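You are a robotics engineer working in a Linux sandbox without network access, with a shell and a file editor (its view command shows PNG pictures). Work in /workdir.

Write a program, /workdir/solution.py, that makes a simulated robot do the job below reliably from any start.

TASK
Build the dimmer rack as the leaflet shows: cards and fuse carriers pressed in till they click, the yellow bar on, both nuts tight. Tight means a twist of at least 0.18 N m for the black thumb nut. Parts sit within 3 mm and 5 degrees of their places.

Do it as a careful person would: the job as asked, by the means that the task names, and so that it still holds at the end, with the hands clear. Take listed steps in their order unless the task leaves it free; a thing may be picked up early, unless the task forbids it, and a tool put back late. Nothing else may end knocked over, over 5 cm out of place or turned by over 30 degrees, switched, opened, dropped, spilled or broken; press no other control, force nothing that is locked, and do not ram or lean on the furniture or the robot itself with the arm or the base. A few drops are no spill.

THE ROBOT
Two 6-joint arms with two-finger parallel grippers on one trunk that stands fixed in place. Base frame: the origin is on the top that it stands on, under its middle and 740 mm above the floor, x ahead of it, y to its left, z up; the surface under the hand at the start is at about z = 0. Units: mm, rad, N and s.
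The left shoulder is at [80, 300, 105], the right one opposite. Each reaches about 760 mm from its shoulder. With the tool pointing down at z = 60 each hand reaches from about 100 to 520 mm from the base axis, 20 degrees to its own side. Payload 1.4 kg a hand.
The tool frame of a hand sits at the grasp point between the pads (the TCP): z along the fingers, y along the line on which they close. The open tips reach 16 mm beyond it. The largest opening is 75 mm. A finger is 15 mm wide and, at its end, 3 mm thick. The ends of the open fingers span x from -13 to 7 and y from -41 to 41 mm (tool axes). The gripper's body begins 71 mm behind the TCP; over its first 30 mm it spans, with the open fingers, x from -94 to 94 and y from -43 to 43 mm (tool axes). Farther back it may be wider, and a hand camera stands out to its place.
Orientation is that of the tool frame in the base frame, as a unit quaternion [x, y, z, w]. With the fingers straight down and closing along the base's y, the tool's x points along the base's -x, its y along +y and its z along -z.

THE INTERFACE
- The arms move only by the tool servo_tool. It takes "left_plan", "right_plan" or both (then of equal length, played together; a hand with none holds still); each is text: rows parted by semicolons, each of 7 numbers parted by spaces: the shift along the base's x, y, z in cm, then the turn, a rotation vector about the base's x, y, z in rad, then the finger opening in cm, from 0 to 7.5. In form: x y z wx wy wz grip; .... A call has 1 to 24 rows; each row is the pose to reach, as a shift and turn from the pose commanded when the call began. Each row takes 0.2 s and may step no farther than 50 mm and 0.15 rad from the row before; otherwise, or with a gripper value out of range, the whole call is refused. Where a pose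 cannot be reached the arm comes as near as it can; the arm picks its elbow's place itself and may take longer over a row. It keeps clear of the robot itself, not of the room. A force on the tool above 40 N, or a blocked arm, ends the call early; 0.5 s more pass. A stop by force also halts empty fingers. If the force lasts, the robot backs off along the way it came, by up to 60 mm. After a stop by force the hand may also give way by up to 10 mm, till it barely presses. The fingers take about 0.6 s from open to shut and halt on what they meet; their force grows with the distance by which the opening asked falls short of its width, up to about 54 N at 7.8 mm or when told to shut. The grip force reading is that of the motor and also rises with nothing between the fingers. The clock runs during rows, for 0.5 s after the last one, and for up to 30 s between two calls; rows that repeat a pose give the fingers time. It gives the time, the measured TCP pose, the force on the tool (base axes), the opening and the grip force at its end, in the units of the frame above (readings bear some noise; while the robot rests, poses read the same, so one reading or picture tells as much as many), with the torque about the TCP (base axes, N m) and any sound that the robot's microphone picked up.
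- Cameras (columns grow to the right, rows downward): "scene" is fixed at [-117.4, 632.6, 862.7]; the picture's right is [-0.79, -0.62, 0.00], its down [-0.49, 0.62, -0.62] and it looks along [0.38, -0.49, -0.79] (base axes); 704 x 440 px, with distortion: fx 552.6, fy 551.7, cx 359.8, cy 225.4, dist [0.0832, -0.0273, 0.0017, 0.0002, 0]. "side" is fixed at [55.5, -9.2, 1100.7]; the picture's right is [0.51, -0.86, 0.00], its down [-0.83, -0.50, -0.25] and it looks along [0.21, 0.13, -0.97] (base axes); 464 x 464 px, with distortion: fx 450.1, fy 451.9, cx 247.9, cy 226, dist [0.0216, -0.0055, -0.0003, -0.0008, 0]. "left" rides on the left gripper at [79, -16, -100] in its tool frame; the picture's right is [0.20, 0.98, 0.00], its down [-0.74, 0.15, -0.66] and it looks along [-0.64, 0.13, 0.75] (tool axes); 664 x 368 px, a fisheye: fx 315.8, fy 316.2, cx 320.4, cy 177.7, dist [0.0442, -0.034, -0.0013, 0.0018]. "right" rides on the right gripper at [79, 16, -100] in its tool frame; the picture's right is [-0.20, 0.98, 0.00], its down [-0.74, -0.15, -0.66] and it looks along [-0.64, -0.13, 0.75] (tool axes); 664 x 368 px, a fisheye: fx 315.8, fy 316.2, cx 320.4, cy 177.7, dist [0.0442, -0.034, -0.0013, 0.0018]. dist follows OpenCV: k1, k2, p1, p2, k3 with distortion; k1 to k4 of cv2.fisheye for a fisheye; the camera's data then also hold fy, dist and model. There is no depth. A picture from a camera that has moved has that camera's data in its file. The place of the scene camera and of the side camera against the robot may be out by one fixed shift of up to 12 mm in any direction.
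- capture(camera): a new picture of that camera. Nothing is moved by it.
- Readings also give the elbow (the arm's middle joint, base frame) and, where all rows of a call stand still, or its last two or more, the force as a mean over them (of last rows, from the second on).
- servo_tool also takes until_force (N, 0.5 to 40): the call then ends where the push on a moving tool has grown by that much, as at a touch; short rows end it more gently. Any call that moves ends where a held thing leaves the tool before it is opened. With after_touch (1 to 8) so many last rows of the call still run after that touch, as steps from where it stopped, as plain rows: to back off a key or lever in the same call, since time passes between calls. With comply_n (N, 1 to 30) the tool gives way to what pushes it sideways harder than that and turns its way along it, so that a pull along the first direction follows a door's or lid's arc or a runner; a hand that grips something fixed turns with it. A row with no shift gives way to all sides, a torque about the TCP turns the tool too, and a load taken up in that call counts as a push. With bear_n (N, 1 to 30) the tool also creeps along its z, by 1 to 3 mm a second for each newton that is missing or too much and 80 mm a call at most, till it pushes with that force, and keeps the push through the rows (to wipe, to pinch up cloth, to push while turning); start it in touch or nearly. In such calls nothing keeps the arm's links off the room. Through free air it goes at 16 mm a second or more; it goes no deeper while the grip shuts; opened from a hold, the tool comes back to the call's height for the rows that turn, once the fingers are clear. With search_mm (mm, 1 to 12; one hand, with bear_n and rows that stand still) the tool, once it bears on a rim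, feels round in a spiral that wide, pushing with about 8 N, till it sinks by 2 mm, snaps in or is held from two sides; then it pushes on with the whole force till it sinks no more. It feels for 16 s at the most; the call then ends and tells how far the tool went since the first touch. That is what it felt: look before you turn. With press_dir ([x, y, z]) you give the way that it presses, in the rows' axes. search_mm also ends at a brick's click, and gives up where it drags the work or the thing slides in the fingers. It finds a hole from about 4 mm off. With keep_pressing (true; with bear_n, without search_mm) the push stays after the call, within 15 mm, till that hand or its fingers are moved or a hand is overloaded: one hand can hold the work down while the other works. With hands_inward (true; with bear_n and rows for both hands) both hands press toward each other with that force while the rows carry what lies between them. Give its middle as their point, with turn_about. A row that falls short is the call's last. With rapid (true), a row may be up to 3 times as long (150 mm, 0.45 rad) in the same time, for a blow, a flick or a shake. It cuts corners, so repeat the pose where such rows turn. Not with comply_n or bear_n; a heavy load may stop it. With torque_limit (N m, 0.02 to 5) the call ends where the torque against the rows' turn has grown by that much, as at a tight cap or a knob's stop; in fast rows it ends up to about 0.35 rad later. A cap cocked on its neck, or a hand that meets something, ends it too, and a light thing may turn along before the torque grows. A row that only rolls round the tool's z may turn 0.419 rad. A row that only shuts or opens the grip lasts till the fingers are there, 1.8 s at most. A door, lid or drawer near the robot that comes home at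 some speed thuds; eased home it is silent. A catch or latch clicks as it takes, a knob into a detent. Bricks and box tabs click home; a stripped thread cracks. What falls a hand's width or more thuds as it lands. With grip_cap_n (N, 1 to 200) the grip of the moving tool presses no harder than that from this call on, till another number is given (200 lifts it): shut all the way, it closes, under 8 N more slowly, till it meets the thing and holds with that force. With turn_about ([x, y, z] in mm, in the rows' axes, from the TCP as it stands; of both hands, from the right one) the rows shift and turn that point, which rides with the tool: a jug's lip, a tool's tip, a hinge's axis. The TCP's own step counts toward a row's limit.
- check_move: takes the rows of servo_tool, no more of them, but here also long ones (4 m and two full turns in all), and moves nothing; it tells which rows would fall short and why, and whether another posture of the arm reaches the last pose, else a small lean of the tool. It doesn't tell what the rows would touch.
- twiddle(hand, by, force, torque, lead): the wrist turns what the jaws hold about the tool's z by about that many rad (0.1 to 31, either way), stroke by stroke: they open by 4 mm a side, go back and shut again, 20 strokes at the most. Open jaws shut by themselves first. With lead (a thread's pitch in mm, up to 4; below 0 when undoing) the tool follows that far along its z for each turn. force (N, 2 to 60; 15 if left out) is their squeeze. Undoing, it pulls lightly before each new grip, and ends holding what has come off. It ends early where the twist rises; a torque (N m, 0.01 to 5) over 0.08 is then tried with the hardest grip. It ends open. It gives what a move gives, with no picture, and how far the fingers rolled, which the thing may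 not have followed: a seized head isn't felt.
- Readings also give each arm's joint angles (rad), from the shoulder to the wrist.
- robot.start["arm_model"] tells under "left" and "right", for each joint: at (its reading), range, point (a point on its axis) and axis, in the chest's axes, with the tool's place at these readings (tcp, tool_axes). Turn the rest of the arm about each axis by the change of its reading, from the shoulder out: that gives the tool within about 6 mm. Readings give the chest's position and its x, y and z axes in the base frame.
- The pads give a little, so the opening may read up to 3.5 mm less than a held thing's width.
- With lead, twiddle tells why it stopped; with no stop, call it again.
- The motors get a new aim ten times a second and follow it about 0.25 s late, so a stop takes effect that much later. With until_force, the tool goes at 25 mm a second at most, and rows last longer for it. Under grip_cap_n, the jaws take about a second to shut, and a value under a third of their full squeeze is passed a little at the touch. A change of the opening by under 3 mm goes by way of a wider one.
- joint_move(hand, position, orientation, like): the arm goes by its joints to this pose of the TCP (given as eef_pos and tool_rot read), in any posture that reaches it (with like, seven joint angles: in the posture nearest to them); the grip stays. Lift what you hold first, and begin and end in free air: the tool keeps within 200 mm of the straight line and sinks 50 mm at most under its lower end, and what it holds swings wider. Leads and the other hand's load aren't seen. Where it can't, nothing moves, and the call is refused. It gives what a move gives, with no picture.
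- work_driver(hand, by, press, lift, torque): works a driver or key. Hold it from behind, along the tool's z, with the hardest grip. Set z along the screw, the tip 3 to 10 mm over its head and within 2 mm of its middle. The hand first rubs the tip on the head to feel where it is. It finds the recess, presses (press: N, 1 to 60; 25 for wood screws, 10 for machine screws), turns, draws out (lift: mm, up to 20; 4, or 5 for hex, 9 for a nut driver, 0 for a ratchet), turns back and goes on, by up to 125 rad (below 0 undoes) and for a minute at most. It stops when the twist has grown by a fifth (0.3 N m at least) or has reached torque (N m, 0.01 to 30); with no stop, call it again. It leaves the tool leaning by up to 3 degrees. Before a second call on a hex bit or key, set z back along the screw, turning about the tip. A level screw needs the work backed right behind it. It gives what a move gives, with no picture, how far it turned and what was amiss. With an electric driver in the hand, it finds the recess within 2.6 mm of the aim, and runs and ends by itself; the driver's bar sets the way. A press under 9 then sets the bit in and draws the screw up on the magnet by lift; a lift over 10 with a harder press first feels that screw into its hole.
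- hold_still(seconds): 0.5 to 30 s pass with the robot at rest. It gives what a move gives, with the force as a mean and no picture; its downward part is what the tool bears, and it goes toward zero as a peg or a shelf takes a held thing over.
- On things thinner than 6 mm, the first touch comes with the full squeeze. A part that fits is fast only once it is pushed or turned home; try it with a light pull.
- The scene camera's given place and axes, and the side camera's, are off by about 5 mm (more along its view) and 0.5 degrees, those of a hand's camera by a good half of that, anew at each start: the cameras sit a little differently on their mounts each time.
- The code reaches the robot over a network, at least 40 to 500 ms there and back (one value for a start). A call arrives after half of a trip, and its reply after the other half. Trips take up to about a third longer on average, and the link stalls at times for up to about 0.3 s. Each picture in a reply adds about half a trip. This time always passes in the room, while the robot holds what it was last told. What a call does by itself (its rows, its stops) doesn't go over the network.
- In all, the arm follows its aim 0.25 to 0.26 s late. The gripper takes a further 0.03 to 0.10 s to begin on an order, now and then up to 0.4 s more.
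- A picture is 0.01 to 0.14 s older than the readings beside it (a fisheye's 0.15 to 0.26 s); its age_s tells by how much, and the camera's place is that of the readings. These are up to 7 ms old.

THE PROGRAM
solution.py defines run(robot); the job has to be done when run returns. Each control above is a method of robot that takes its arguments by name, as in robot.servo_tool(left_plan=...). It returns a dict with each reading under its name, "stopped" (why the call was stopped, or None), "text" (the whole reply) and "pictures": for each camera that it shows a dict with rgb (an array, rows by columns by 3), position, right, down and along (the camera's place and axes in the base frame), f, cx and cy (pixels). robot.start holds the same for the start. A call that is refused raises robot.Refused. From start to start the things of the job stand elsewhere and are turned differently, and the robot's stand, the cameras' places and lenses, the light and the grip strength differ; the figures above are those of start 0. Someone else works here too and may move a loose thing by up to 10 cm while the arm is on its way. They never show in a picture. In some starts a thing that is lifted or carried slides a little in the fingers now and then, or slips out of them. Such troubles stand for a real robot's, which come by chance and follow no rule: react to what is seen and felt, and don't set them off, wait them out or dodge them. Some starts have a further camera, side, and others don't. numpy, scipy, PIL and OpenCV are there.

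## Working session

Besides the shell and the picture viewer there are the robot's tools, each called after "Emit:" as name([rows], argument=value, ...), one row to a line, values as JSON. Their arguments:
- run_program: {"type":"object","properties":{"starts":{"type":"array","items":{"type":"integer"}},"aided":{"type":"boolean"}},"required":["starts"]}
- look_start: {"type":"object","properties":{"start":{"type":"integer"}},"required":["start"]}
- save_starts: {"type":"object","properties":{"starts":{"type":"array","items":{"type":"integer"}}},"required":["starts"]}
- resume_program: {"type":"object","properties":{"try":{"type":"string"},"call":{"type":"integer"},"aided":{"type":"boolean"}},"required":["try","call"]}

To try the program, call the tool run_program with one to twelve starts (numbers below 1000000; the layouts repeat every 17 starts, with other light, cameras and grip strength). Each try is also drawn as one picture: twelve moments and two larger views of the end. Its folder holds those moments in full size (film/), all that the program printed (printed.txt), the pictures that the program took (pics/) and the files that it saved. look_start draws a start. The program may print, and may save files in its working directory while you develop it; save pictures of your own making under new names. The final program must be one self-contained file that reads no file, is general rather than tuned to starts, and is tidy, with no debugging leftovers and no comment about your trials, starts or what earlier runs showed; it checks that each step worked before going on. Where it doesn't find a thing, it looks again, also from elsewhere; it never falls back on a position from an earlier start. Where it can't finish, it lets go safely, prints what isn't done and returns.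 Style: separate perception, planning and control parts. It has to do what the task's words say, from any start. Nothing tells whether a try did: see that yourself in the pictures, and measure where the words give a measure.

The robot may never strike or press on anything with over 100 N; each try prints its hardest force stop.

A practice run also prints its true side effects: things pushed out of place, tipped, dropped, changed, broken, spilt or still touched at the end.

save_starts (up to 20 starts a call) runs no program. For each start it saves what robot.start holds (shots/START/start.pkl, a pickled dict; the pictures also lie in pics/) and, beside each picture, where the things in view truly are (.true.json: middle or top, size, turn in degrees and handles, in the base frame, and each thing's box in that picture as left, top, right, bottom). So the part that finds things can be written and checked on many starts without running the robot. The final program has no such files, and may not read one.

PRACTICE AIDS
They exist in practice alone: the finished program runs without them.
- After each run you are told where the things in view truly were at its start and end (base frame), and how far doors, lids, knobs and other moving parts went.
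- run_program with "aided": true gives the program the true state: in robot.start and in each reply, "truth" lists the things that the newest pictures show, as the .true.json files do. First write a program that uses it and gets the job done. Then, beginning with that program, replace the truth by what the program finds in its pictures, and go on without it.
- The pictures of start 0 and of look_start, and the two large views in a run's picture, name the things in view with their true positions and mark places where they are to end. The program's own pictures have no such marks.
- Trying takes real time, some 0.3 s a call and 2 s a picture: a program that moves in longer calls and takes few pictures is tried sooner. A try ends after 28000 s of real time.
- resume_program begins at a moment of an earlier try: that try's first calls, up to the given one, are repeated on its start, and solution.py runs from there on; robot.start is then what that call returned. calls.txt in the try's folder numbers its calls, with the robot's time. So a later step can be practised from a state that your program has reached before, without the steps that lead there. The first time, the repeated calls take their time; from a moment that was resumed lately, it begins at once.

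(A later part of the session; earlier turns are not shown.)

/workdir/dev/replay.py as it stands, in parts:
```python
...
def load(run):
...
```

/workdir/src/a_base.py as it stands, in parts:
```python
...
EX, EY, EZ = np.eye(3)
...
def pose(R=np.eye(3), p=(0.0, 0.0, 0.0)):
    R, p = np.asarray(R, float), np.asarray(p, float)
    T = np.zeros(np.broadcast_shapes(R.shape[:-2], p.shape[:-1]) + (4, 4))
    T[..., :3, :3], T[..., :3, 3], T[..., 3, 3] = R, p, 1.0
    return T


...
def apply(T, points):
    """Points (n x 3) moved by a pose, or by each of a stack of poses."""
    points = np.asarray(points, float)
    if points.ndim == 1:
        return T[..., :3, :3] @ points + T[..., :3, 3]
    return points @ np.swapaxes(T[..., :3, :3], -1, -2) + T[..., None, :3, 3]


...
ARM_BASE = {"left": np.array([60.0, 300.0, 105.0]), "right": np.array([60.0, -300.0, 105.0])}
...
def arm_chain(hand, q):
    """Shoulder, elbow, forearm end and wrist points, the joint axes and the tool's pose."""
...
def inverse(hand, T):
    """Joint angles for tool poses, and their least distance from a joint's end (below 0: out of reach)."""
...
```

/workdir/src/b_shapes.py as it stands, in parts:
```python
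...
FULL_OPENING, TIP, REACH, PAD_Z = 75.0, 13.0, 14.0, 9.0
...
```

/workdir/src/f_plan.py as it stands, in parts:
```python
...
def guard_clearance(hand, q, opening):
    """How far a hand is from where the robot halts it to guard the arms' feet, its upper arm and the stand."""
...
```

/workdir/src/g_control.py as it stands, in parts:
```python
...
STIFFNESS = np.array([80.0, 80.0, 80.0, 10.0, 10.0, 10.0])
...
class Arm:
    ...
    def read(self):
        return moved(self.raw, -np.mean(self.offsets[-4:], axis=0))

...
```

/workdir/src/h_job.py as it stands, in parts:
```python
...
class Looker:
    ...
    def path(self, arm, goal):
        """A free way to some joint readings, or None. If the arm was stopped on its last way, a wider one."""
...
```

```bash
cd /workdir; cat src/i_handle.py; sed -n 1,75p src/d_calib.py
```

```text
# =====================================================================================
# The job, part 2: handling the parts
# =====================================================================================


DRAG_FORCE = 5.0


def squared(kind, hold, grip):
    """A part's pose in the hand once the pads have centred and aligned it."""
    line = hold[:3, :3] @ unit(grip[:3, 1] * (1, 1, 0) if kind in ROUND else np.round(grip[:3, 1]))
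    middle = apply(hold, apply(grip, PAD_Z * EZ))
    return shift(*middle * (1, 0, 1)) @ pose(rot(np.cross(line, EY))) @ shift(*-middle) @ hold


def gap_suits(gap, width, extra=0.0):
    return max(width - 4.5, EMPTY_GAP) < gap < width + 2.5 + extra


class Handler(Looker):
    """Picks parts up, passes them from hand to hand, lays them down and drags them."""

    def route_for(self, part, place, aside=False):
        """The best route for a part to a place, or only aside; None if there is none. If need be, a lying part is
        taken up with little room, and a held one is let go a little above the bench."""
        scene, arm, grips = self.scene, self.scene.holder(part), GRIPS[part.kind].shunning(part.bad_grips)
        obstacles, routes, picks = scene.things([part]), [], None
        if arm:
            grips = grips.plus(inv(arm.hold), *arm.held_by)
            starts = {hand: np.full(len(grips.T), np.inf) for hand in HANDS}
            starts[arm.hand][-1] = 0.0
        for leeway, drop in ((None, 0), (None, 3), (None, 10)) if arm else ((ROOMY, 0), (CRAMPED, 0)):
            if leeway:
                picks = Picks(scene.models, part, obstacles, leeway)
                starts = {hand: picks.costs[hand] + (leeway is CRAMPED) for hand in HANDS}
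            route = plan_route(scene.models, grips, starts, place, obstacles, self.rng, aside, drop)
            if route:
                route.part, route.place, route.picks = part, place, picks
                routes.append(route)
                if route.cost < DEAD_END:
                    break
        return min(routes, key=lambda route: route.cost, default=None)

    def recheck(self, arm, part):
        """Makes sure with a hand's camera that a part and its neighbours are about where they are thought to be."""
        scene = self.scene
        before, planned, view = scene.pose_of(part), scene.middle_of(part), scene.look(arm.hand)
        mm, rad, limit = (3.0, 0.04, 10.0) if scene.holder(part) else (1.0, 0.02, 6.0)
        if (not scene.locate(part, [view], mm, rad) or np.linalg.norm(scene.middle_of(part) - planned) > limit
                or gap_between(before, scene.pose_of(part))[1] > 0.3):
            raise Trouble("the %s isn't where it was" % part.kind, planned)
        for other in [] if scene.holder(part) else scene.strays(view, planned):
            if other is not part and not scene.locate(other, [view], 3.0, 0.1):
                raise Trouble("the %s isn't where it was" % other.kind, scene.middle_of(other))

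    def approach(self, arm, part, G, opening, back):
        """Brings the open fingers round a part that lies about or that the other hand holds.
        Tells whether they have got there."""
        try:
            self.travel_to(arm, self.scene.pose_of(part) @ G @ backed(back), opening)
        except Trouble:
            part.bad_grips.append(G)
            raise
        self.recheck(arm, part)
        tool = self.scene.pose_of(part) @ G
        arm.line(tool @ backed(REACH + 6), 80.0, until_force=12)
        arm.settle(tool @ backed(REACH + 6), 1.5)
        if arm.line(tool, 25.0, until_force=12):
            return False
        arm.settle(tool, 1.0)
        return gap_between(arm.tool, tool)[0] < 5

    def take(self, arm, part, tool, grips, grip, leeway=ROOMY):
        scene, width, giver = self.scene, grips.width[grip], self.scene.holder(part)
        G = inv(scene.pose_of(part)) @ tool
        arrived = self.approach(arm, part, G, width + leeway.play, leeway.back)
        hold = squared(part.kind, inv(arm.tool) @ scene.pose_of(part), G)
        if arrived:
            arm.grip(0.0)
        log('      gripped', part.kind, 'width', width, 'gap', arm.gap, 'off', six(inv(scene.pose_of(part) @ G) @ arm.tool) * [1, 1, 1, 57, 57, 57])  # DEV
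        if not arrived or not gap_suits(arm.gap, width, 15 * gap_between(inv(hold), G)[1]):
            part.bad_grips.append(G)
            arm.grip(max(width + leeway.play, arm.gap + 8 * arrived))
            arm.line(arm.tool @ backed(leeway.back), 60.0)
            raise Trouble("the fingers didn't get the %s" % part.kind, scene.middle_of(part))
        if giver:
            giver.load = None
        if part.kind in ROUND:
            hold = pose(frame(hold[:3, 2], EY), hold[:3, 3])
        arm.load, arm.hold, arm.held_by = part, hold, (width, grips.fits[grip])
        part.stuck, part.clicked, part.misses = False, False, 0
        if giver:
            self.draw_back(giver, ROOMY)
        else:
            arm.line(moved(arm.aimed_tool, leeway.rise * EZ), 50.0)
        self.check_hold(arm)

    def pick(self, route):
        route.part.misses += 1
        self.take(self.arms[route.hand], route.part, route.picks.tool_for(route.hand, route.grip),
                  route.grips, route.grip, route.picks.leeway)

    def check_hold(self, arm, views=None, slide=1.5, twist=0.05):
        """Measures how the part sits between the pads."""
        part = arm.load
        if not gap_suits(arm.gap, arm.held_by[0]):
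            arm.held_by = (round(arm.gap), False)
        part.information = hold_information(arm.hold, slide, twist)
        if not (self.scene.locate(part, views or [self.scene.look(arm.hand)], 0.2, 0.003)
                or self.scene.locate(part, self.look_round([part], 2), slide, twist)):
            raise Trouble("the %s doesn't sit in the hand as it did" % part.kind, self.scene.middle_of(part))

    def draw_back(self, arm, leeway):
        arm.grip(arm.held_by[0] + leeway.play)
        arm.line(arm.aimed_tool @ backed(leeway.back), 60.0)

    def let_go(self, arm, leeway):
        part = arm.load
        part.T, arm.load = self.scene.pose_of(part), None
        self.draw_back(arm, leeway)

    def carry(self, arm, tool, look=lambda: None):
        """Takes a held part to where it is with the tool at a pose, and makes sure that it hasn't slid far."""
        hold = arm.hold
        self.travel_to(arm, tool)
        self.check_hold(arm, look(), 3.0, 0.1)
        distance, angle = gap_between(inv(hold), inv(arm.hold))
        if distance > 5 or angle > 0.12:
            raise Trouble("the %s has slid in the fingers" % arm.load.kind)

    def pass_over(self, route):
        giver, taker = self.arms[route.hand], self.arms[other_hand(route.hand)]
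        G = route.grips.T[route.grip] @ inv(route.tool) @ route.take_tool
        self.carry(giver, route.tool)
        self.take(taker, route.part, self.scene.pose_of(route.part) @ G, route.grips, route.take)

    def lay(self, route):
        arm, part = self.arms[route.hand], route.part
        T = route.tool @ arm.hold
        (self.travel_to if part.unsure else self.carry)(arm, moved(route.tool, LIFT * EZ))
        arm.line(moved(T, 6 * EZ) @ inv(arm.hold), 60.0, until_force=8)
        arm.settle(moved(T, 6 * EZ) @ inv(arm.hold), 1.5)
        arm.line(moved(T, -0.5 * EZ) @ inv(arm.hold), 15.0, until_force=8)
        self.let_go(arm, ROOMY)
        part.set_aside = True
        if not self.scene.locate(part, [self.scene.look(arm.hand)], 2.0, 0.05):
            raise Trouble("the %s hasn't stayed where it was laid" % part.kind, self.scene.middle_of(part))

    def touch(self, arm, part, tool):
        """Sets the shut fingertips on a part."""
        before = self.scene.middle_of(part)
        self.travel_to(arm, moved(tool, TOUCH_RISE * EZ), 0.0)
        self.recheck(arm, part)
        tool = moved(tool, self.scene.middle_of(part) - before)
        arm.line(moved(tool, 5 * EZ), 40.0, until_force=10)
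        arm.settle(moved(tool, 5 * EZ))
        arm.line(moved(tool, -2 * EZ), 15.0)

    def drag(self, part, hand, tool, slide):
        """Slides a part along the bench under the fingertips."""
        arm = self.arms[hand]
        part.drags += 1
        self.touch(arm, part, tool)
        arm.push(DRAG_FORCE)
        start = arm.tool[:3, 3]
        arm.line(moved(arm.aimed_tool, slide), 20.0)
        log('      dragged', arm.tool[:3, 3] - start, slide, 'F', arm.force, true_near(arm))  # DEV
        arm.push(0.0)
        part.T = moved(part.T, (arm.tool[:3, 3] - start) * (1, 1, 0))
        arm.line(moved(arm.aimed_tool, TOUCH_RISE * EZ), 40.0)
        self.review(self.scene.middle_of(part))


# =====================================================================================
# Perception, part 2: where the hands and their cameras truly are, learnt from the fixture
# =====================================================================================

WRIST_LIMIT = 1.35


class ArmModel:
    """Turns joint readings into true poses in the world. Its unknowns are the pose of the arm's foot,
    an offset and a sag of each joint, and the seat of the camera."""

    SPREAD = np.r_[[20] * 3, [0.02] * 3, [0.012] * 3, [0.04] * 3,
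                   1e-6, 0.001, 0.002, 0.008, 0.01, 0.004, 2.5, 2.5, 5, [0.005] * 3]

    def __init__(self, hand, stand):
        self.hand, self.stand, self.sightings, self.finger_sighting = hand, stand, [], None
        self.adopt(np.zeros(len(self.SPREAD)))

    def adopt(self, x):
        self.x, self.base, self.mount = x, self.foot(x), MOUNT[self.hand] @ small(x[18:])

    def foot(self, x):
        return self.stand @ shift(*ARM_BASE[self.hand]) @ small(x[..., :6]) @ shift(*-ARM_BASE[self.hand])

    def bend(self, q, x=None):
        """True joint angles less the read ones."""
        x = self.x if x is None else x
        return x[..., 6:12] + x[..., 12:18] * gravity_torques(self.hand, q)

    def tool(self, q):
        """The tool's true pose at these joint readings."""
        return self.base @ forward(self.hand, q + self.bend(q))

    def camera(self, q, x):
        return self.foot(x) @ forward(self.hand, q + self.bend(q, x)) @ MOUNT[self.hand] @ small(x[..., 18:])

    def joints(self, T):
        """The joint readings at which the tool truly has these poses, and how far they are from a limit."""
        true, margin = inverse(self.hand, inv(self.base) @ T)
        q = true - self.bend(true - self.x[6:12])
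        read_margin = np.minimum(q - JOINT_LOW, JOINT_HIGH - q).min(axis=-1)
        return q, np.minimum(np.minimum(margin, read_margin), WRIST_LIMIT - abs(q[..., 4]))

    def things(self, q, gap):
        """The arm as bodies with poses."""
        starts, ends, axis, tool = link_ends(self.hand, q + self.bend(q))
        links = self.base @ pose(frame(ends - starts, axis + 0.01), starts)
        return gripper_things(self.base @ tool, gap) + [(CAMERA_ARM, self.base @ tool)] + list(zip(LINKS, links))

    def refit(self):
        """Fits the unknowns to all sightings, trusting those less that don't go with the rest."""
        q, seen, weight = (np.array(column) for column in zip(*self.sightings))
        x, probes = self.x, np.r_[np.zeros((1, len(self.x))), np.diag(1e-3 * self.SPREAD)]
        for round_ in range(5):
            trials = (x + probes)[:, None]
            misfit, weights = six(seen @ inv(self.camera(q, trials))), weight
            if self.finger_sighting:
                mount, finger_weight = self.finger_sighting
                misfit = np.concatenate([misfit, six(mount @ inv(MOUNT[self.hand] @ small(trials[..., 18:])))], 1)
                weights = np.r_[weight, finger_weight[None]]
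            slopes = np.moveaxis(misfit[1:] - misfit[0], 0, -1) / 1e-3
            strain = np.einsum("ni,nij,nj->n", misfit[0], weights, misfit[0])
            weights = weights / (1 + strain / max(12.0, 2 * np.median(strain)))[:, None, None]
            pull = np.einsum("nik,nij->kj", slopes, weights @ misfit[0][..., None])[:, 0] + x / self.SPREAD
            stiffness = np.einsum("nik,nil->kl", slopes, weights @ slopes) + np.eye(len(x))
            x = x - self.SPREAD * np.linalg.solve(stiffness, pull)
        self.adopt(x)


def loosened(information, spring):
    """The information that is left when a measured pose hangs on a spring."""
    return information - information @ np.linalg.solve(information + spring, information)
```

```bash
cd /workdir; grep -n -A9 "c339 " runs/029_start5110/dev.txt | cut -c1-230 | tail -9; cat > tmp/g1.py <<'E'
import sys,pickle,numpy as np
sys.path.insert(0,'/workdir/dev')
import glob
src=''.join(open(f).read() for f in sorted(glob.glob('/workdir/src/*.py')))
G={'log':lambda *a:None}; exec(src,G); globals().update(G)
np.set_printoptions(precision=2,suppress=True,linewidth=200)
def strained(hand,q,force):
    points, axes, tool = arm_chain(hand, q)
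    pivots = np.r_[[ARM_BASE[hand]], points, points[3:]]
    give = (np.cross(apply(tool, PAD_Z * EZ) - pivots, force / 1000) * axes).sum(axis=1) / STIFFNESS
    return q+give
for run,cs,h in (('031_start8508',(217,218,459,460,464),'left'),('027_start3408',(215,216),'left'),('025_start1713',(472,),'right'),('027_start3413',(476,),'right'),('025_start1714',(550,),'right')):
    d=pickle.load(open('/workdir/runs/%s/dev.pkl'%run,'rb'))
    for c in cs:
        rep=d['calls'][c-1][2]
        T=pose(Rotation.from_quat(rep[h+'_tool_rot']).as_matrix(),rep[h+'_eef_pos'])
        q=inverse(h,T)[0]; gap=rep[h+'_finger_gap']
        print(run,c,'p',T[:3,3],'z',T[:3,2],'x',T[:3,0],'q',q,'guard',[float(guard_clearance(h,strained(h,q,-f*EZ)[None],gap)[0].round(1)) for f in (0,7,12,16,20,27)])
E
python3 tmp/g1.py; grep -n "guard_clearance\|def fit_costs\|def plan_touch\|def plan_route\|^class \|^def " src/f_plan2.py
```

```text
533-[1417 c340 v103 cpu114]     servo_tool right {'right_plan': 15} t 760.9 F [-1.72, -1.3, -0.1] Mz -0.09 gap 11.2 59.7  
534-[1424 c341 v103 cpu114]     servo_tool right {'right_plan': 10} t 763.6 F [-3.88, -2.77, 0.04] Mz -0.24 gap 11.2 60.7  
535-[1428 c342 v103 cpu114]     servo_tool right {'right_plan': 2} t 765.0 F [-1.64, -2.72, -2.45] Mz 0.01 gap 17.5 1.8  
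536-[1431 c343 v103 cpu114]     servo_tool right {'right_plan': 5} t 766.7 F [0.3, -0.3, -0.5] Mz 0.0 gap 17.2 0.0  
537-[1433 c344 v104 cpu114]       look right share 0.94 off [-0.13  0.74 -0.6   0.06  0.07  0.03]
538-[1436 c345 v105 cpu114]       look left share 0.89 off [ 0.14 -1.24  0.02 -0.1  -0.03  0.06]
539-[1436 c345 v105 cpu114]       locate triac card gain 2.01 share 0.79 cells 1470 by [-0.07 -1.23 -0.13 -2.56  1.2   0.51]
540-[1436 c345 v105 cpu114]       confirm the triac card in slot 5 True (np.float64(1.4025746130902337), np.float64(6.248378549985318)) False ('triac', [351.0, -45.0, 78.0], -90.0, 1)
541-[1436 c345 v105 cpu114] CHECKPOINT the triac card in slot 5
031_start8508 217 p [290.8 138.2 121.4] z [ 0.86 -0.04 -0.51] x [-0.51 -0.03 -0.86] q [-0.95 -0.53  0.92  0.37  0.74 -0.62] guard [96.7, 64.9, 43.0, 26.2, 10.6, -9.5]
031_start8508 218 p [289.1 137.1 115.4] z [ 0.85 -0.04 -0.52] x [-0.53 -0.02 -0.85] q [-0.95 -0.52  0.93  0.37  0.73 -0.63] guard [94.0, 62.7, 41.0, 24.4, 9.0, -11.0]
031_start8508 459 p [192.8 109.2  80.4] z [ 0.65 -0.22 -0.73] x [ 0.72 -0.16  0.68] q [-1.61 -0.5   1.12  0.69  0.71  1.88] guard [18.6, -1.3, -15.5, -26.8, -38.0, -57.1]
031_start8508 460 p [191.3 108.7  79.5] z [ 0.64 -0.23 -0.74] x [ 0.72 -0.16  0.67] q [-1.62 -0.5   1.12  0.69  0.7   1.87] guard [18.1, -1.8, -16.0, -27.3, -38.5, -57.5]
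031_start8508 464 p [191.4 108.6  79.5] z [ 0.64 -0.23 -0.74] x [ 0.72 -0.16  0.67] q [-1.61 -0.5   1.12  0.69  0.7   1.87] guard [18.2, -1.7, -15.9, -27.2, -38.5, -57.4]
027_start3408 215 p [288.7 136.8 119.2] z [ 0.86 -0.04 -0.51] x [-0.51 -0.03 -0.86] q [-0.96 -0.53  0.93  0.37  0.75 -0.63] guard [95.2, 63.6, 41.7, 25.0, 9.4, -11.0]
027_start3408 216 p [287.7 136.7 114.2] z [ 0.85 -0.04 -0.52] x [-0.52 -0.02 -0.85] q [-0.96 -0.52  0.93  0.37  0.75 -0.64] guard [93.1, 61.9, 40.3, 23.7, 8.2, -12.5]
025_start1713 472 p [ 108.3 -206.5   40.9] z [-0.2  -0.03 -0.98] x [-0.93 -0.31  0.2 ] q [ 0.74 -0.29  0.9   1.14  0.11  0.41] guard [2.2, 12.4, 20.3, 23.3, 23.0, 22.5]
027_start3413 476 p [ 111.2 -206.4   38.3] z [-0.22 -0.02 -0.97] x [-0.97 -0.13  0.22] q [ 0.67 -0.28  0.91  1.13  0.12  0.53] guard [4.0, 15.9, 24.5, 31.5, 35.6, 35.1]
025_start1714 550 p [ 158.7 -356.6   33.2] z [ 0.03  0.35 -0.94] x [-1.    0.05 -0.02] q [-0.71 -0.21  0.86  1.13  0.29 -0.69] guard [7.6, 11.6, 14.6, 17.0, 19.6, 24.6]
16:def fan(low, high, step=10):
20:def backed(distances):
27:def grip_sites(kind):
52:class Grips:
112:def load_balls(kind, hold):
116:def strain(margin):
121:def squeeze(room):
126:class Choices:
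165:def skewed_grips(kind, angle):
169:class Picks:
186:def cheapest(costs, count):
197:def crossing_grips(grips, taker, give_costs, take_costs):
215:def find_handover(models, giver, grips, give_costs, take_costs, obstacles, rng):
244:def resting_poses(kind, obstacles, rng, drop):
257:class Route:
268:def plan_route(models, grips, starts, place, obstacles, rng, aside, drop):
310:def plan_touch(models, part, slides, slide_costs, obstacles):
333:def plan_drag(models, part, obstacles):
345:def plan_strokes(models, place, obstacles):
```

```bash
cd /workdir; sed -n 95,364p src/f_plan2.py
```

```text
        """These grips, at a higher cost for those that are like one of the given ones."""
        cost = self.cost
        for T in bad:
            distance, angle = gap_between(self.symmetry[:, None] @ self.T, T)
            cost = cost + 1.5 * (distance / 15 + angle / 0.4 < 1).any(axis=0)
        return Grips(self.kind, self.T, self.width, cost, self.fits)

    def plus(self, T, width, fits):
        """These grips and, last, one that a hand has now."""
        return Grips(self.kind, np.r_[self.T, [T]], np.r_[self.width, width], np.r_[self.cost, 0],
                     np.r_[self.fits, fits])


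GRIPS = {kind: Grips.of(kind) for kind in SHAPES}
OUTLINES = {kind: np.r_[skins[0].points[::2], SHAPES[kind].edge[::3]] for kind, skins in SKINS.items()}


def load_balls(kind, hold):
    return np.c_[apply(hold, OUTLINES[kind]), np.zeros(len(OUTLINES[kind]))]


def strain(margin):
    """The cost of working near a joint's end."""
    return np.where(margin > 0.025, 1.5 * np.exp(-np.maximum(margin, 0) / 0.12), np.inf)


def squeeze(room):
    """The cost of working near an obstacle."""
    return np.where(room > 0.8, 2.0 * np.exp(-np.maximum(room, 0) / 3.0), np.inf)


class Choices:
    """The grips that an arm can have on a part at some poses, coming in along the fingers or from above with it.
    For each, the cheapest first: number of the grip and of the pose, the tool's pose, and the cost."""

    def __init__(self, model, grips, poses, costs, obstacles, place_costs=0.0, leeway=ROOMY):
        usable, (rise, play, back) = np.flatnonzero(np.isfinite(costs)), leeway
        tools = poses[:, None, None] @ grips.symmetry[:: 1 if len(poses) == 1 else 3][:, None] @ grips.T[usable]
        place, _, grip = (index.ravel() for index in np.indices(tools.shape[:3]))
        tools, grip = tools.reshape(-1, 4, 4), usable[grip]
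        balls = gripper_balls(None, 10.0)[::5]
        aloft = (tools[:, 2, :3] @ balls[:, :3].T + tools[:, 2, 3:] - balls[:, 3]).min(axis=1) > 0
        tools, grip, place = tools[aloft], grip[aloft], place[aloft]
        ways = np.concatenate([tools @ backed(np.linspace(0, back, 4))[:, None],
                               [moved(tools, rise * share * EZ) for share in (0, 0.12, 0.5, 1)]])
        cost = (costs[grip] + np.broadcast_to(place_costs, len(poses))[place]
                + strain(model.joints(ways[[0, 3, -1]])[1].min(axis=0)))
        order = np.lexsort((cost, place))
        rank = np.arange(len(order)) - np.searchsorted(place[order], place[order])
        order = order[(rank < 1200 / len(poses)) & np.isfinite(cost[order])]
        for width in np.unique(grips.width[grip[order]]):
            some = order[grips.width[grip[order]] == width]
            room, extras = np.full(len(some), 15.0), (0, 0, back / 25, back / 12, 0, 0, 0, 2)
            for way, gap, extra in zip(ways, width + np.repeat([play, -1.0], 4), extras):
                live, balls = room > 0.8, gripper_balls(model.hand, gap)
                room[live] = np.minimum(room[live], arm_clearance(
                    model, model.joints(way[some[live]])[0], balls, obstacles, 15.0) - extra)
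            cost[some] += squeeze(room)
        order = order[np.isfinite(cost[order])]
        order = order[np.argsort(cost[order])]
        self.grip, self.tool, self.cost = grip[order], tools[order], cost[order]
        self.by_grip, self.by_place = np.full(len(costs), np.inf), np.full(len(poses), np.inf)
        np.minimum.at(self.by_grip, self.grip, self.cost)
        np.minimum.at(self.by_place, place[order], self.cost)

    def tool_for(self, grip):
        return self.tool[np.argmax(self.grip == grip)]


@functools.cache
def skewed_grips(kind, angle):
    return GRIPS[kind].askew(angle)


class Picks:
    """The ways in which the hands can take a lying part up, with the usual room around it or with less."""

    def __init__(self, models, part, obstacles, leeway):
        x, y, z = min(apply(part.T, part.body.corners), key=lambda corner: corner[2])
        in_rack = abs(x - SLOT_X) < 52 and abs(y) < 80
        self.leeway = leeway._replace(rise=max(leeway.rise, (RACK_TOP + 8 - z) * in_rack))
        variants = [GRIPS[part.kind]] if leeway is ROOMY else [skewed_grips(part.kind, angle) for angle in SKEWS]
        variants = [grips.shunning(part.bad_grips) for grips in variants]
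        self.choices = {hand: [Choices(model, grips, part.T[None], grips.cost, obstacles, 0.0, self.leeway)
                               for grips in variants] for hand, model in models.items()}
        self.costs = {hand: np.min([choices.by_grip for choices in self.choices[hand]], axis=0) for hand in HANDS}

    def tool_for(self, hand, grip):
        return min(self.choices[hand], key=lambda choices: choices.by_grip[grip]).tool_for(grip)


def cheapest(costs, count):
    """The numbers of a spread of the lowest costs."""
    order = np.argsort(costs)[:min(np.isfinite(costs).sum(), 5 * count)]
    return order[np.unique((np.linspace(0, 1, count) ** 1.5 * (len(order) - 1)).astype(int))] if len(order) else order


# How far back and how much wider than the part the taker's fingers are, then the giver's.
HANDOVER_STAGES = ([(0, -1.0, 0, -1.0)] + [(back, FINGER_PLAY, 0, -1.0) for back in (0, 20, BACK_OFF)]
                   + [(0, -1.0, back, FINGER_PLAY) for back in (0, 20, BACK_OFF)])


def crossing_grips(grips, taker, give_costs, take_costs):
    """Pairs of grips that two hands can have at once: cost, both grips, and the taker's pose from the giver's."""
    symmetry, pairs = grips.symmetry[::3] if grips.kind in ROUND else grips.symmetry, []
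    for give in cheapest(give_costs, 30):
        takes = cheapest(take_costs, 24)
        relative = (inv(grips.T[give]) @ symmetry[:, None] @ grips.T[takes]).reshape(-1, 4, 4)
        takes, room = np.tile(takes, len(symmetry)), np.full(len(relative), 25.0)
        for width in np.unique(grips.width[takes]):
            for back, play, away, given in HANDOVER_STAGES:
                some, balls = (grips.width[takes] == width) & (room > 3), gripper_balls(taker, width + play)
                things = gripper_things(backed(away), grips.width[give] + given) + [(CAMERA_ARM, backed(away))]
                room[some] = np.minimum(room[some], ball_clearance(
                    apply(relative[some] @ backed(back), balls[:, :3]), balls[:, 3], things, 25.0))
        costs = give_costs[give] + take_costs[takes] + squeeze(room / 4)
        pairs += [(cost, give, take, X) for cost, take, X in zip(costs, takes, relative) if np.isfinite(cost)]
    return sorted(pairs, key=lambda pair: pair[0])


def find_handover(models, giver, grips, give_costs, take_costs, obstacles, rng):
    """Where one hand passes a part to the other: cost, both grips and both tool poses. None if nowhere."""
    taker, options = other_hand(giver), []
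    tools = models[giver].tool(rng.uniform(JOINT_LOW + 0.25, JOINT_HIGH - 0.25, (25000, 6)) * (0.7, 1, 1, 1, 0.85, 1))
    middle = (models[giver].base[:3, 3] + models[taker].base[:3, 3]) / 2 + (290, 0, 255)
    tools = tools[(abs(tools[:, :3, 3] - middle) < (120, 190, 75)).all(axis=1)]
    ends = backed((0, BACK_OFF))[:, None]
    own = strain(models[giver].joints(tools @ ends)[1].min(axis=0))
    for cost, give, take, X in crossing_grips(grips, taker, give_costs, take_costs)[:120]:
        total = cost + own + strain(models[taker].joints(tools @ X @ ends)[1].min(axis=0))
        options += [(total[k], give, take, tools[k], tools[k] @ X) for k in np.argsort(total)[:5]
                    if np.isfinite(total[k])]
    for option in sorted(options, key=lambda option: option[0])[:150]:
        _, give, take, give_tool, take_tool = option
        give_q = models[giver].joints(give_tool @ ends[:, 0])[0]
        take_q = models[taker].joints(take_tool @ ends[:, 0])[0]
        balls = np.r_[gripper_balls(giver, 20.0), load_balls(grips.kind, inv(grips.T[give]))]
        links = models[giver].things(give_q[0], 0.0)[4:]
        if (arm_clearance(models[giver], give_q, balls, obstacles + models[taker].things(take_q[0], 0.0)[4:]).min() > 25
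                and arm_clearance(models[taker], take_q, gripper_balls(taker, 40.0), obstacles + links).min() > 25):
            return option
    return None


# How a part lies, as a turn about its x in degrees: the better way, and the other one.
RESTING_TURNS = {"power card": (89, -81), "control card": (81.4, -81), "triac card": (87, -81),
                 "fuse carrier": (90, -90), "nut": (0, 180), "bar": (0, 180)}


def resting_poses(kind, obstacles, rng, drop):
    """Poses in which a part can be laid down, with room around it and wholly on the board or on the mat.
    If it may drop by some mm, they are that much higher, less level, and either way up."""
    body, count = SHAPES[kind], 1500
    turns = rot(rng.normal(0, 0.04 * drop, (count, 3))) @ axis_turn(2, rng.uniform(0, 2 * math.pi, count)) @ axis_turn(
        0, np.radians(rng.choice(RESTING_TURNS[kind][:1 + (drop > 0)], count)))
    poses = pose(turns, rng.uniform((-260, -480, 0), (130, 480, 0), (count, 3))) @ shift(*-body.middle)
    points = apply(poses, OUTLINES[kind][::3]) * (1, 1, 0)
    level = np.ptp(np.c_[above_floor(points * (1.05, 1.02, 0)), above_floor(points * (0.95, 0.98, 0))], axis=1) == 0
    roomy = ball_clearance(points + 22 * EZ, np.zeros(points.shape[1]), obstacles, 14.0) > 12
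    return moved(poses, np.outer(drop - above_floor(apply(poses, body.corners)).min(axis=1), EZ))[level & roomy][:120]


class Route:
    """How a part gets on: the hand and grip that it starts with, and what that hand does with it next
    ("fit", "lay" or "pass") at which tool pose. For a pass, the other hand's grip and tool pose.
    For a part that still lies, the ways to take it up."""

    def __init__(self, cost, hand, grips, grip, action, tool, take=None, take_tool=None):
        self.cost, self.hand, self.grips, self.grip = cost, hand, grips, grip
        self.action, self.tool, self.take, self.take_tool = action, tool, take, take_tool
        self.part = self.place = self.picks = None


def plan_route(models, grips, starts, place, obstacles, rng, aside, drop):
    """The cheapest route from grips that the hands can start with (their costs) to a part's place, or only aside
    to where it can be taken up later. None if there is no route."""
    def direct(action, ends, extra):
        totals = {hand: starts[hand] + ends[hand].by_grip + extra for hand in HANDS}
        return [Route(total.min(), hand, grips, total.argmin(), action, ends[hand].tool_for(total.argmin()))
                for hand, total in totals.items() if np.isfinite(total.min())]

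    def passed(ends, extra):
        found = {hand: find_handover(models, hand, grips, starts[hand], ends[other_hand(hand)].by_grip, obstacles, rng)
                 for hand in HANDS if np.isfinite(starts[hand].min() + ends[other_hand(hand)].by_grip.min())}
        return [Route(f[0] + extra, hand, grips, f[1], "pass", f[3], f[2], f[4]) for hand, f in found.items() if f]

    def good(bound):
        return any(route.cost < bound for route in routes)

    if not any(np.isfinite(costs.min()) for costs in starts.values()):
        return None
    fit_costs = np.where(grips.fits, grips.cost + 1.2 * np.arccos(-grips.T[:, 2, 2].clip(-1, 1)) ** 4, np.inf)
    fits = {hand: Choices(model, grips, place.T[None], fit_costs, obstacles, 0.0, place.leeway)
            for hand, model in models.items()}
    routes = [] if aside else direct("fit", fits, 0.0)
    if not aside and not good(HANDOVER_COST + 1.2):
        routes += passed(fits, HANDOVER_COST)
    stations = [] if good(LAY_COST + 2.5) else resting_poses(grips.kind, obstacles, rng, drop)
    if len(stations):
        worth = np.full(len(stations), DEAD_END)
        for hand in HANDS:
            by_other = grips.cost + HANDOVER_COST + fits[other_hand(hand)].by_grip.min() + 1
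            onward = np.minimum(fits[hand].by_grip, by_other)
            worth = np.minimum(worth, Choices(models[hand], grips, stations, onward, obstacles).by_place)
        as_taken = {hand: np.where(np.isfinite(starts[hand]), 0, np.inf) for hand in HANDS}
        for costs in (as_taken, dict.fromkeys(HANDS, grips.cost)):
            lays = {hand: Choices(models[hand], grips, stations, costs[hand], obstacles, worth) for hand in HANDS}
            routes += direct("lay", lays, LAY_COST + drop / 4)
            if good(DEAD_END):
                break
        else:
            routes += passed(lays, LAY_COST + HANDOVER_COST)
    return min(routes, key=lambda route: route.cost, default=None)


def plan_touch(models, part, slides, slide_costs, obstacles):
    """The best way to set a hand's shut fingertips on top of a part and to make one of some slides with it:
    the hand, its tool's pose and the slide. None if there is no way."""
    above = apply(part.T, part.body.middle) + 200 * EZ
    top = above - cast([(part.body, part.T)], above, -EZ[None])[0][0] * EZ
    leans = np.r_[[(0, 0, 0)], np.concatenate([lean * axis_turn(2, fan(0, 315, 45)) @ EX for lean in fan(12, 48, 12)])]
    turns = (rot(leans)[:, None] @ axis_turn(2, fan(0, 340, 20)) @ frame(-EZ, EY)).reshape(-1, 3, 3)
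    tools, options = pose(turns, top) @ backed(REACH), []
    for hand, model in models.items():
        balls = gripper_balls(hand, 0.0)
        shank = balls[balls[:, 2] < 0]
        free = tools[(model.joints(tools)[1] > 0.025)
                     & (ball_clearance(apply(tools, shank[:, :3]), shank[:, 3], [(part.body, part.T)], 5.0) > 2)]
        for slide, slide_cost in zip(slides, slide_costs):
            cost = slide_cost + 8 * (1 + free[:, 2, 2])
            for offset in (0 * slide, TOUCH_RISE * EZ, slide / 2, slide, slide + TOUCH_RISE * EZ):
                live = np.isfinite(cost)
                q, margin = model.joints(moved(free[live], offset))
                cost[live] += 0.3 * (strain(margin) + squeeze(arm_clearance(model, q, balls, obstacles, 15.0)))
            options += [(cost[k], hand, free[k], slide) for k in cheapest(cost, 1)]
    return min(options, key=lambda option: option[0])[1:] if options else None


def plan_drag(models, part, obstacles):
    """A touch that slides a lying part to where it can be picked up."""
    grips, points = GRIPS[part.kind], apply(part.T, OUTLINES[part.kind]) + 4 * EZ
    slides = np.concatenate([far * axis_turn(2, fan(0, 340, 20)) @ EX for far in (30, 55, 80)])
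    swept = np.concatenate([points + share * slides[:, None] for share in (0.3, 0.65, 1.0, 1.2)], axis=1)
    slides = slides[ball_clearance(swept, np.zeros(swept.shape[1]), obstacles, 5.0) > 1]
    costs = np.array([min(Choices(model, grips, moved(part.T, slide)[None], grips.cost, obstacles).by_place[0]
                          for model in models.values()) + np.linalg.norm(slide) / 200 for slide in slides])
    best = cheapest(costs, 8)
    return plan_touch(models, part, slides[best], costs[best], obstacles)


def plan_strokes(models, place, obstacles):
    """The longest turn, clockwise from above, that a hand can give a nut on its stud:
    the hand and its tool's poses along that turn, for the nut screwed home."""
    turns, heights, options = spin(EZ, -np.arange(0, 3 * math.pi, STROKE_STEP)), (0.0, place.rest + 6), []
    for hand, model in models.items():
        for lean in fan(-15, 15, 3.75):
            z = rot(lean * EY) @ -EZ
            tools = place.T @ turns @ pose(frame(z, EY), 10 * EZ + (4.5 - REACH) * z)
            q, margin = model.joints(np.array([moved(tools, height * EZ) for height in heights]))
            free = margin.min(axis=0) > 0.05
            free[free] = arm_clearance(model, q[0, free], gripper_balls(hand, NUT_WIDTH + FINGER_PLAY), obstacles) > 2
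            runs = ndimage.label(free)[0]
            for run in range(1, runs.max() + 1):
                rows = np.flatnonzero(runs == run)
                rows = rows[max(len(rows) - 32, 0) // 2:][:32]
                worth = len(rows) - 6 * abs(lean) - 2 * strain(margin[:, rows]).mean()
                options.append((worth, hand, tools[rows]))
    if not options or max(option[0] for option in options) < 5:
        raise Trouble("no hand can turn %s" % place.name)
    return max(options, key=lambda option: option[0])[1:]
```

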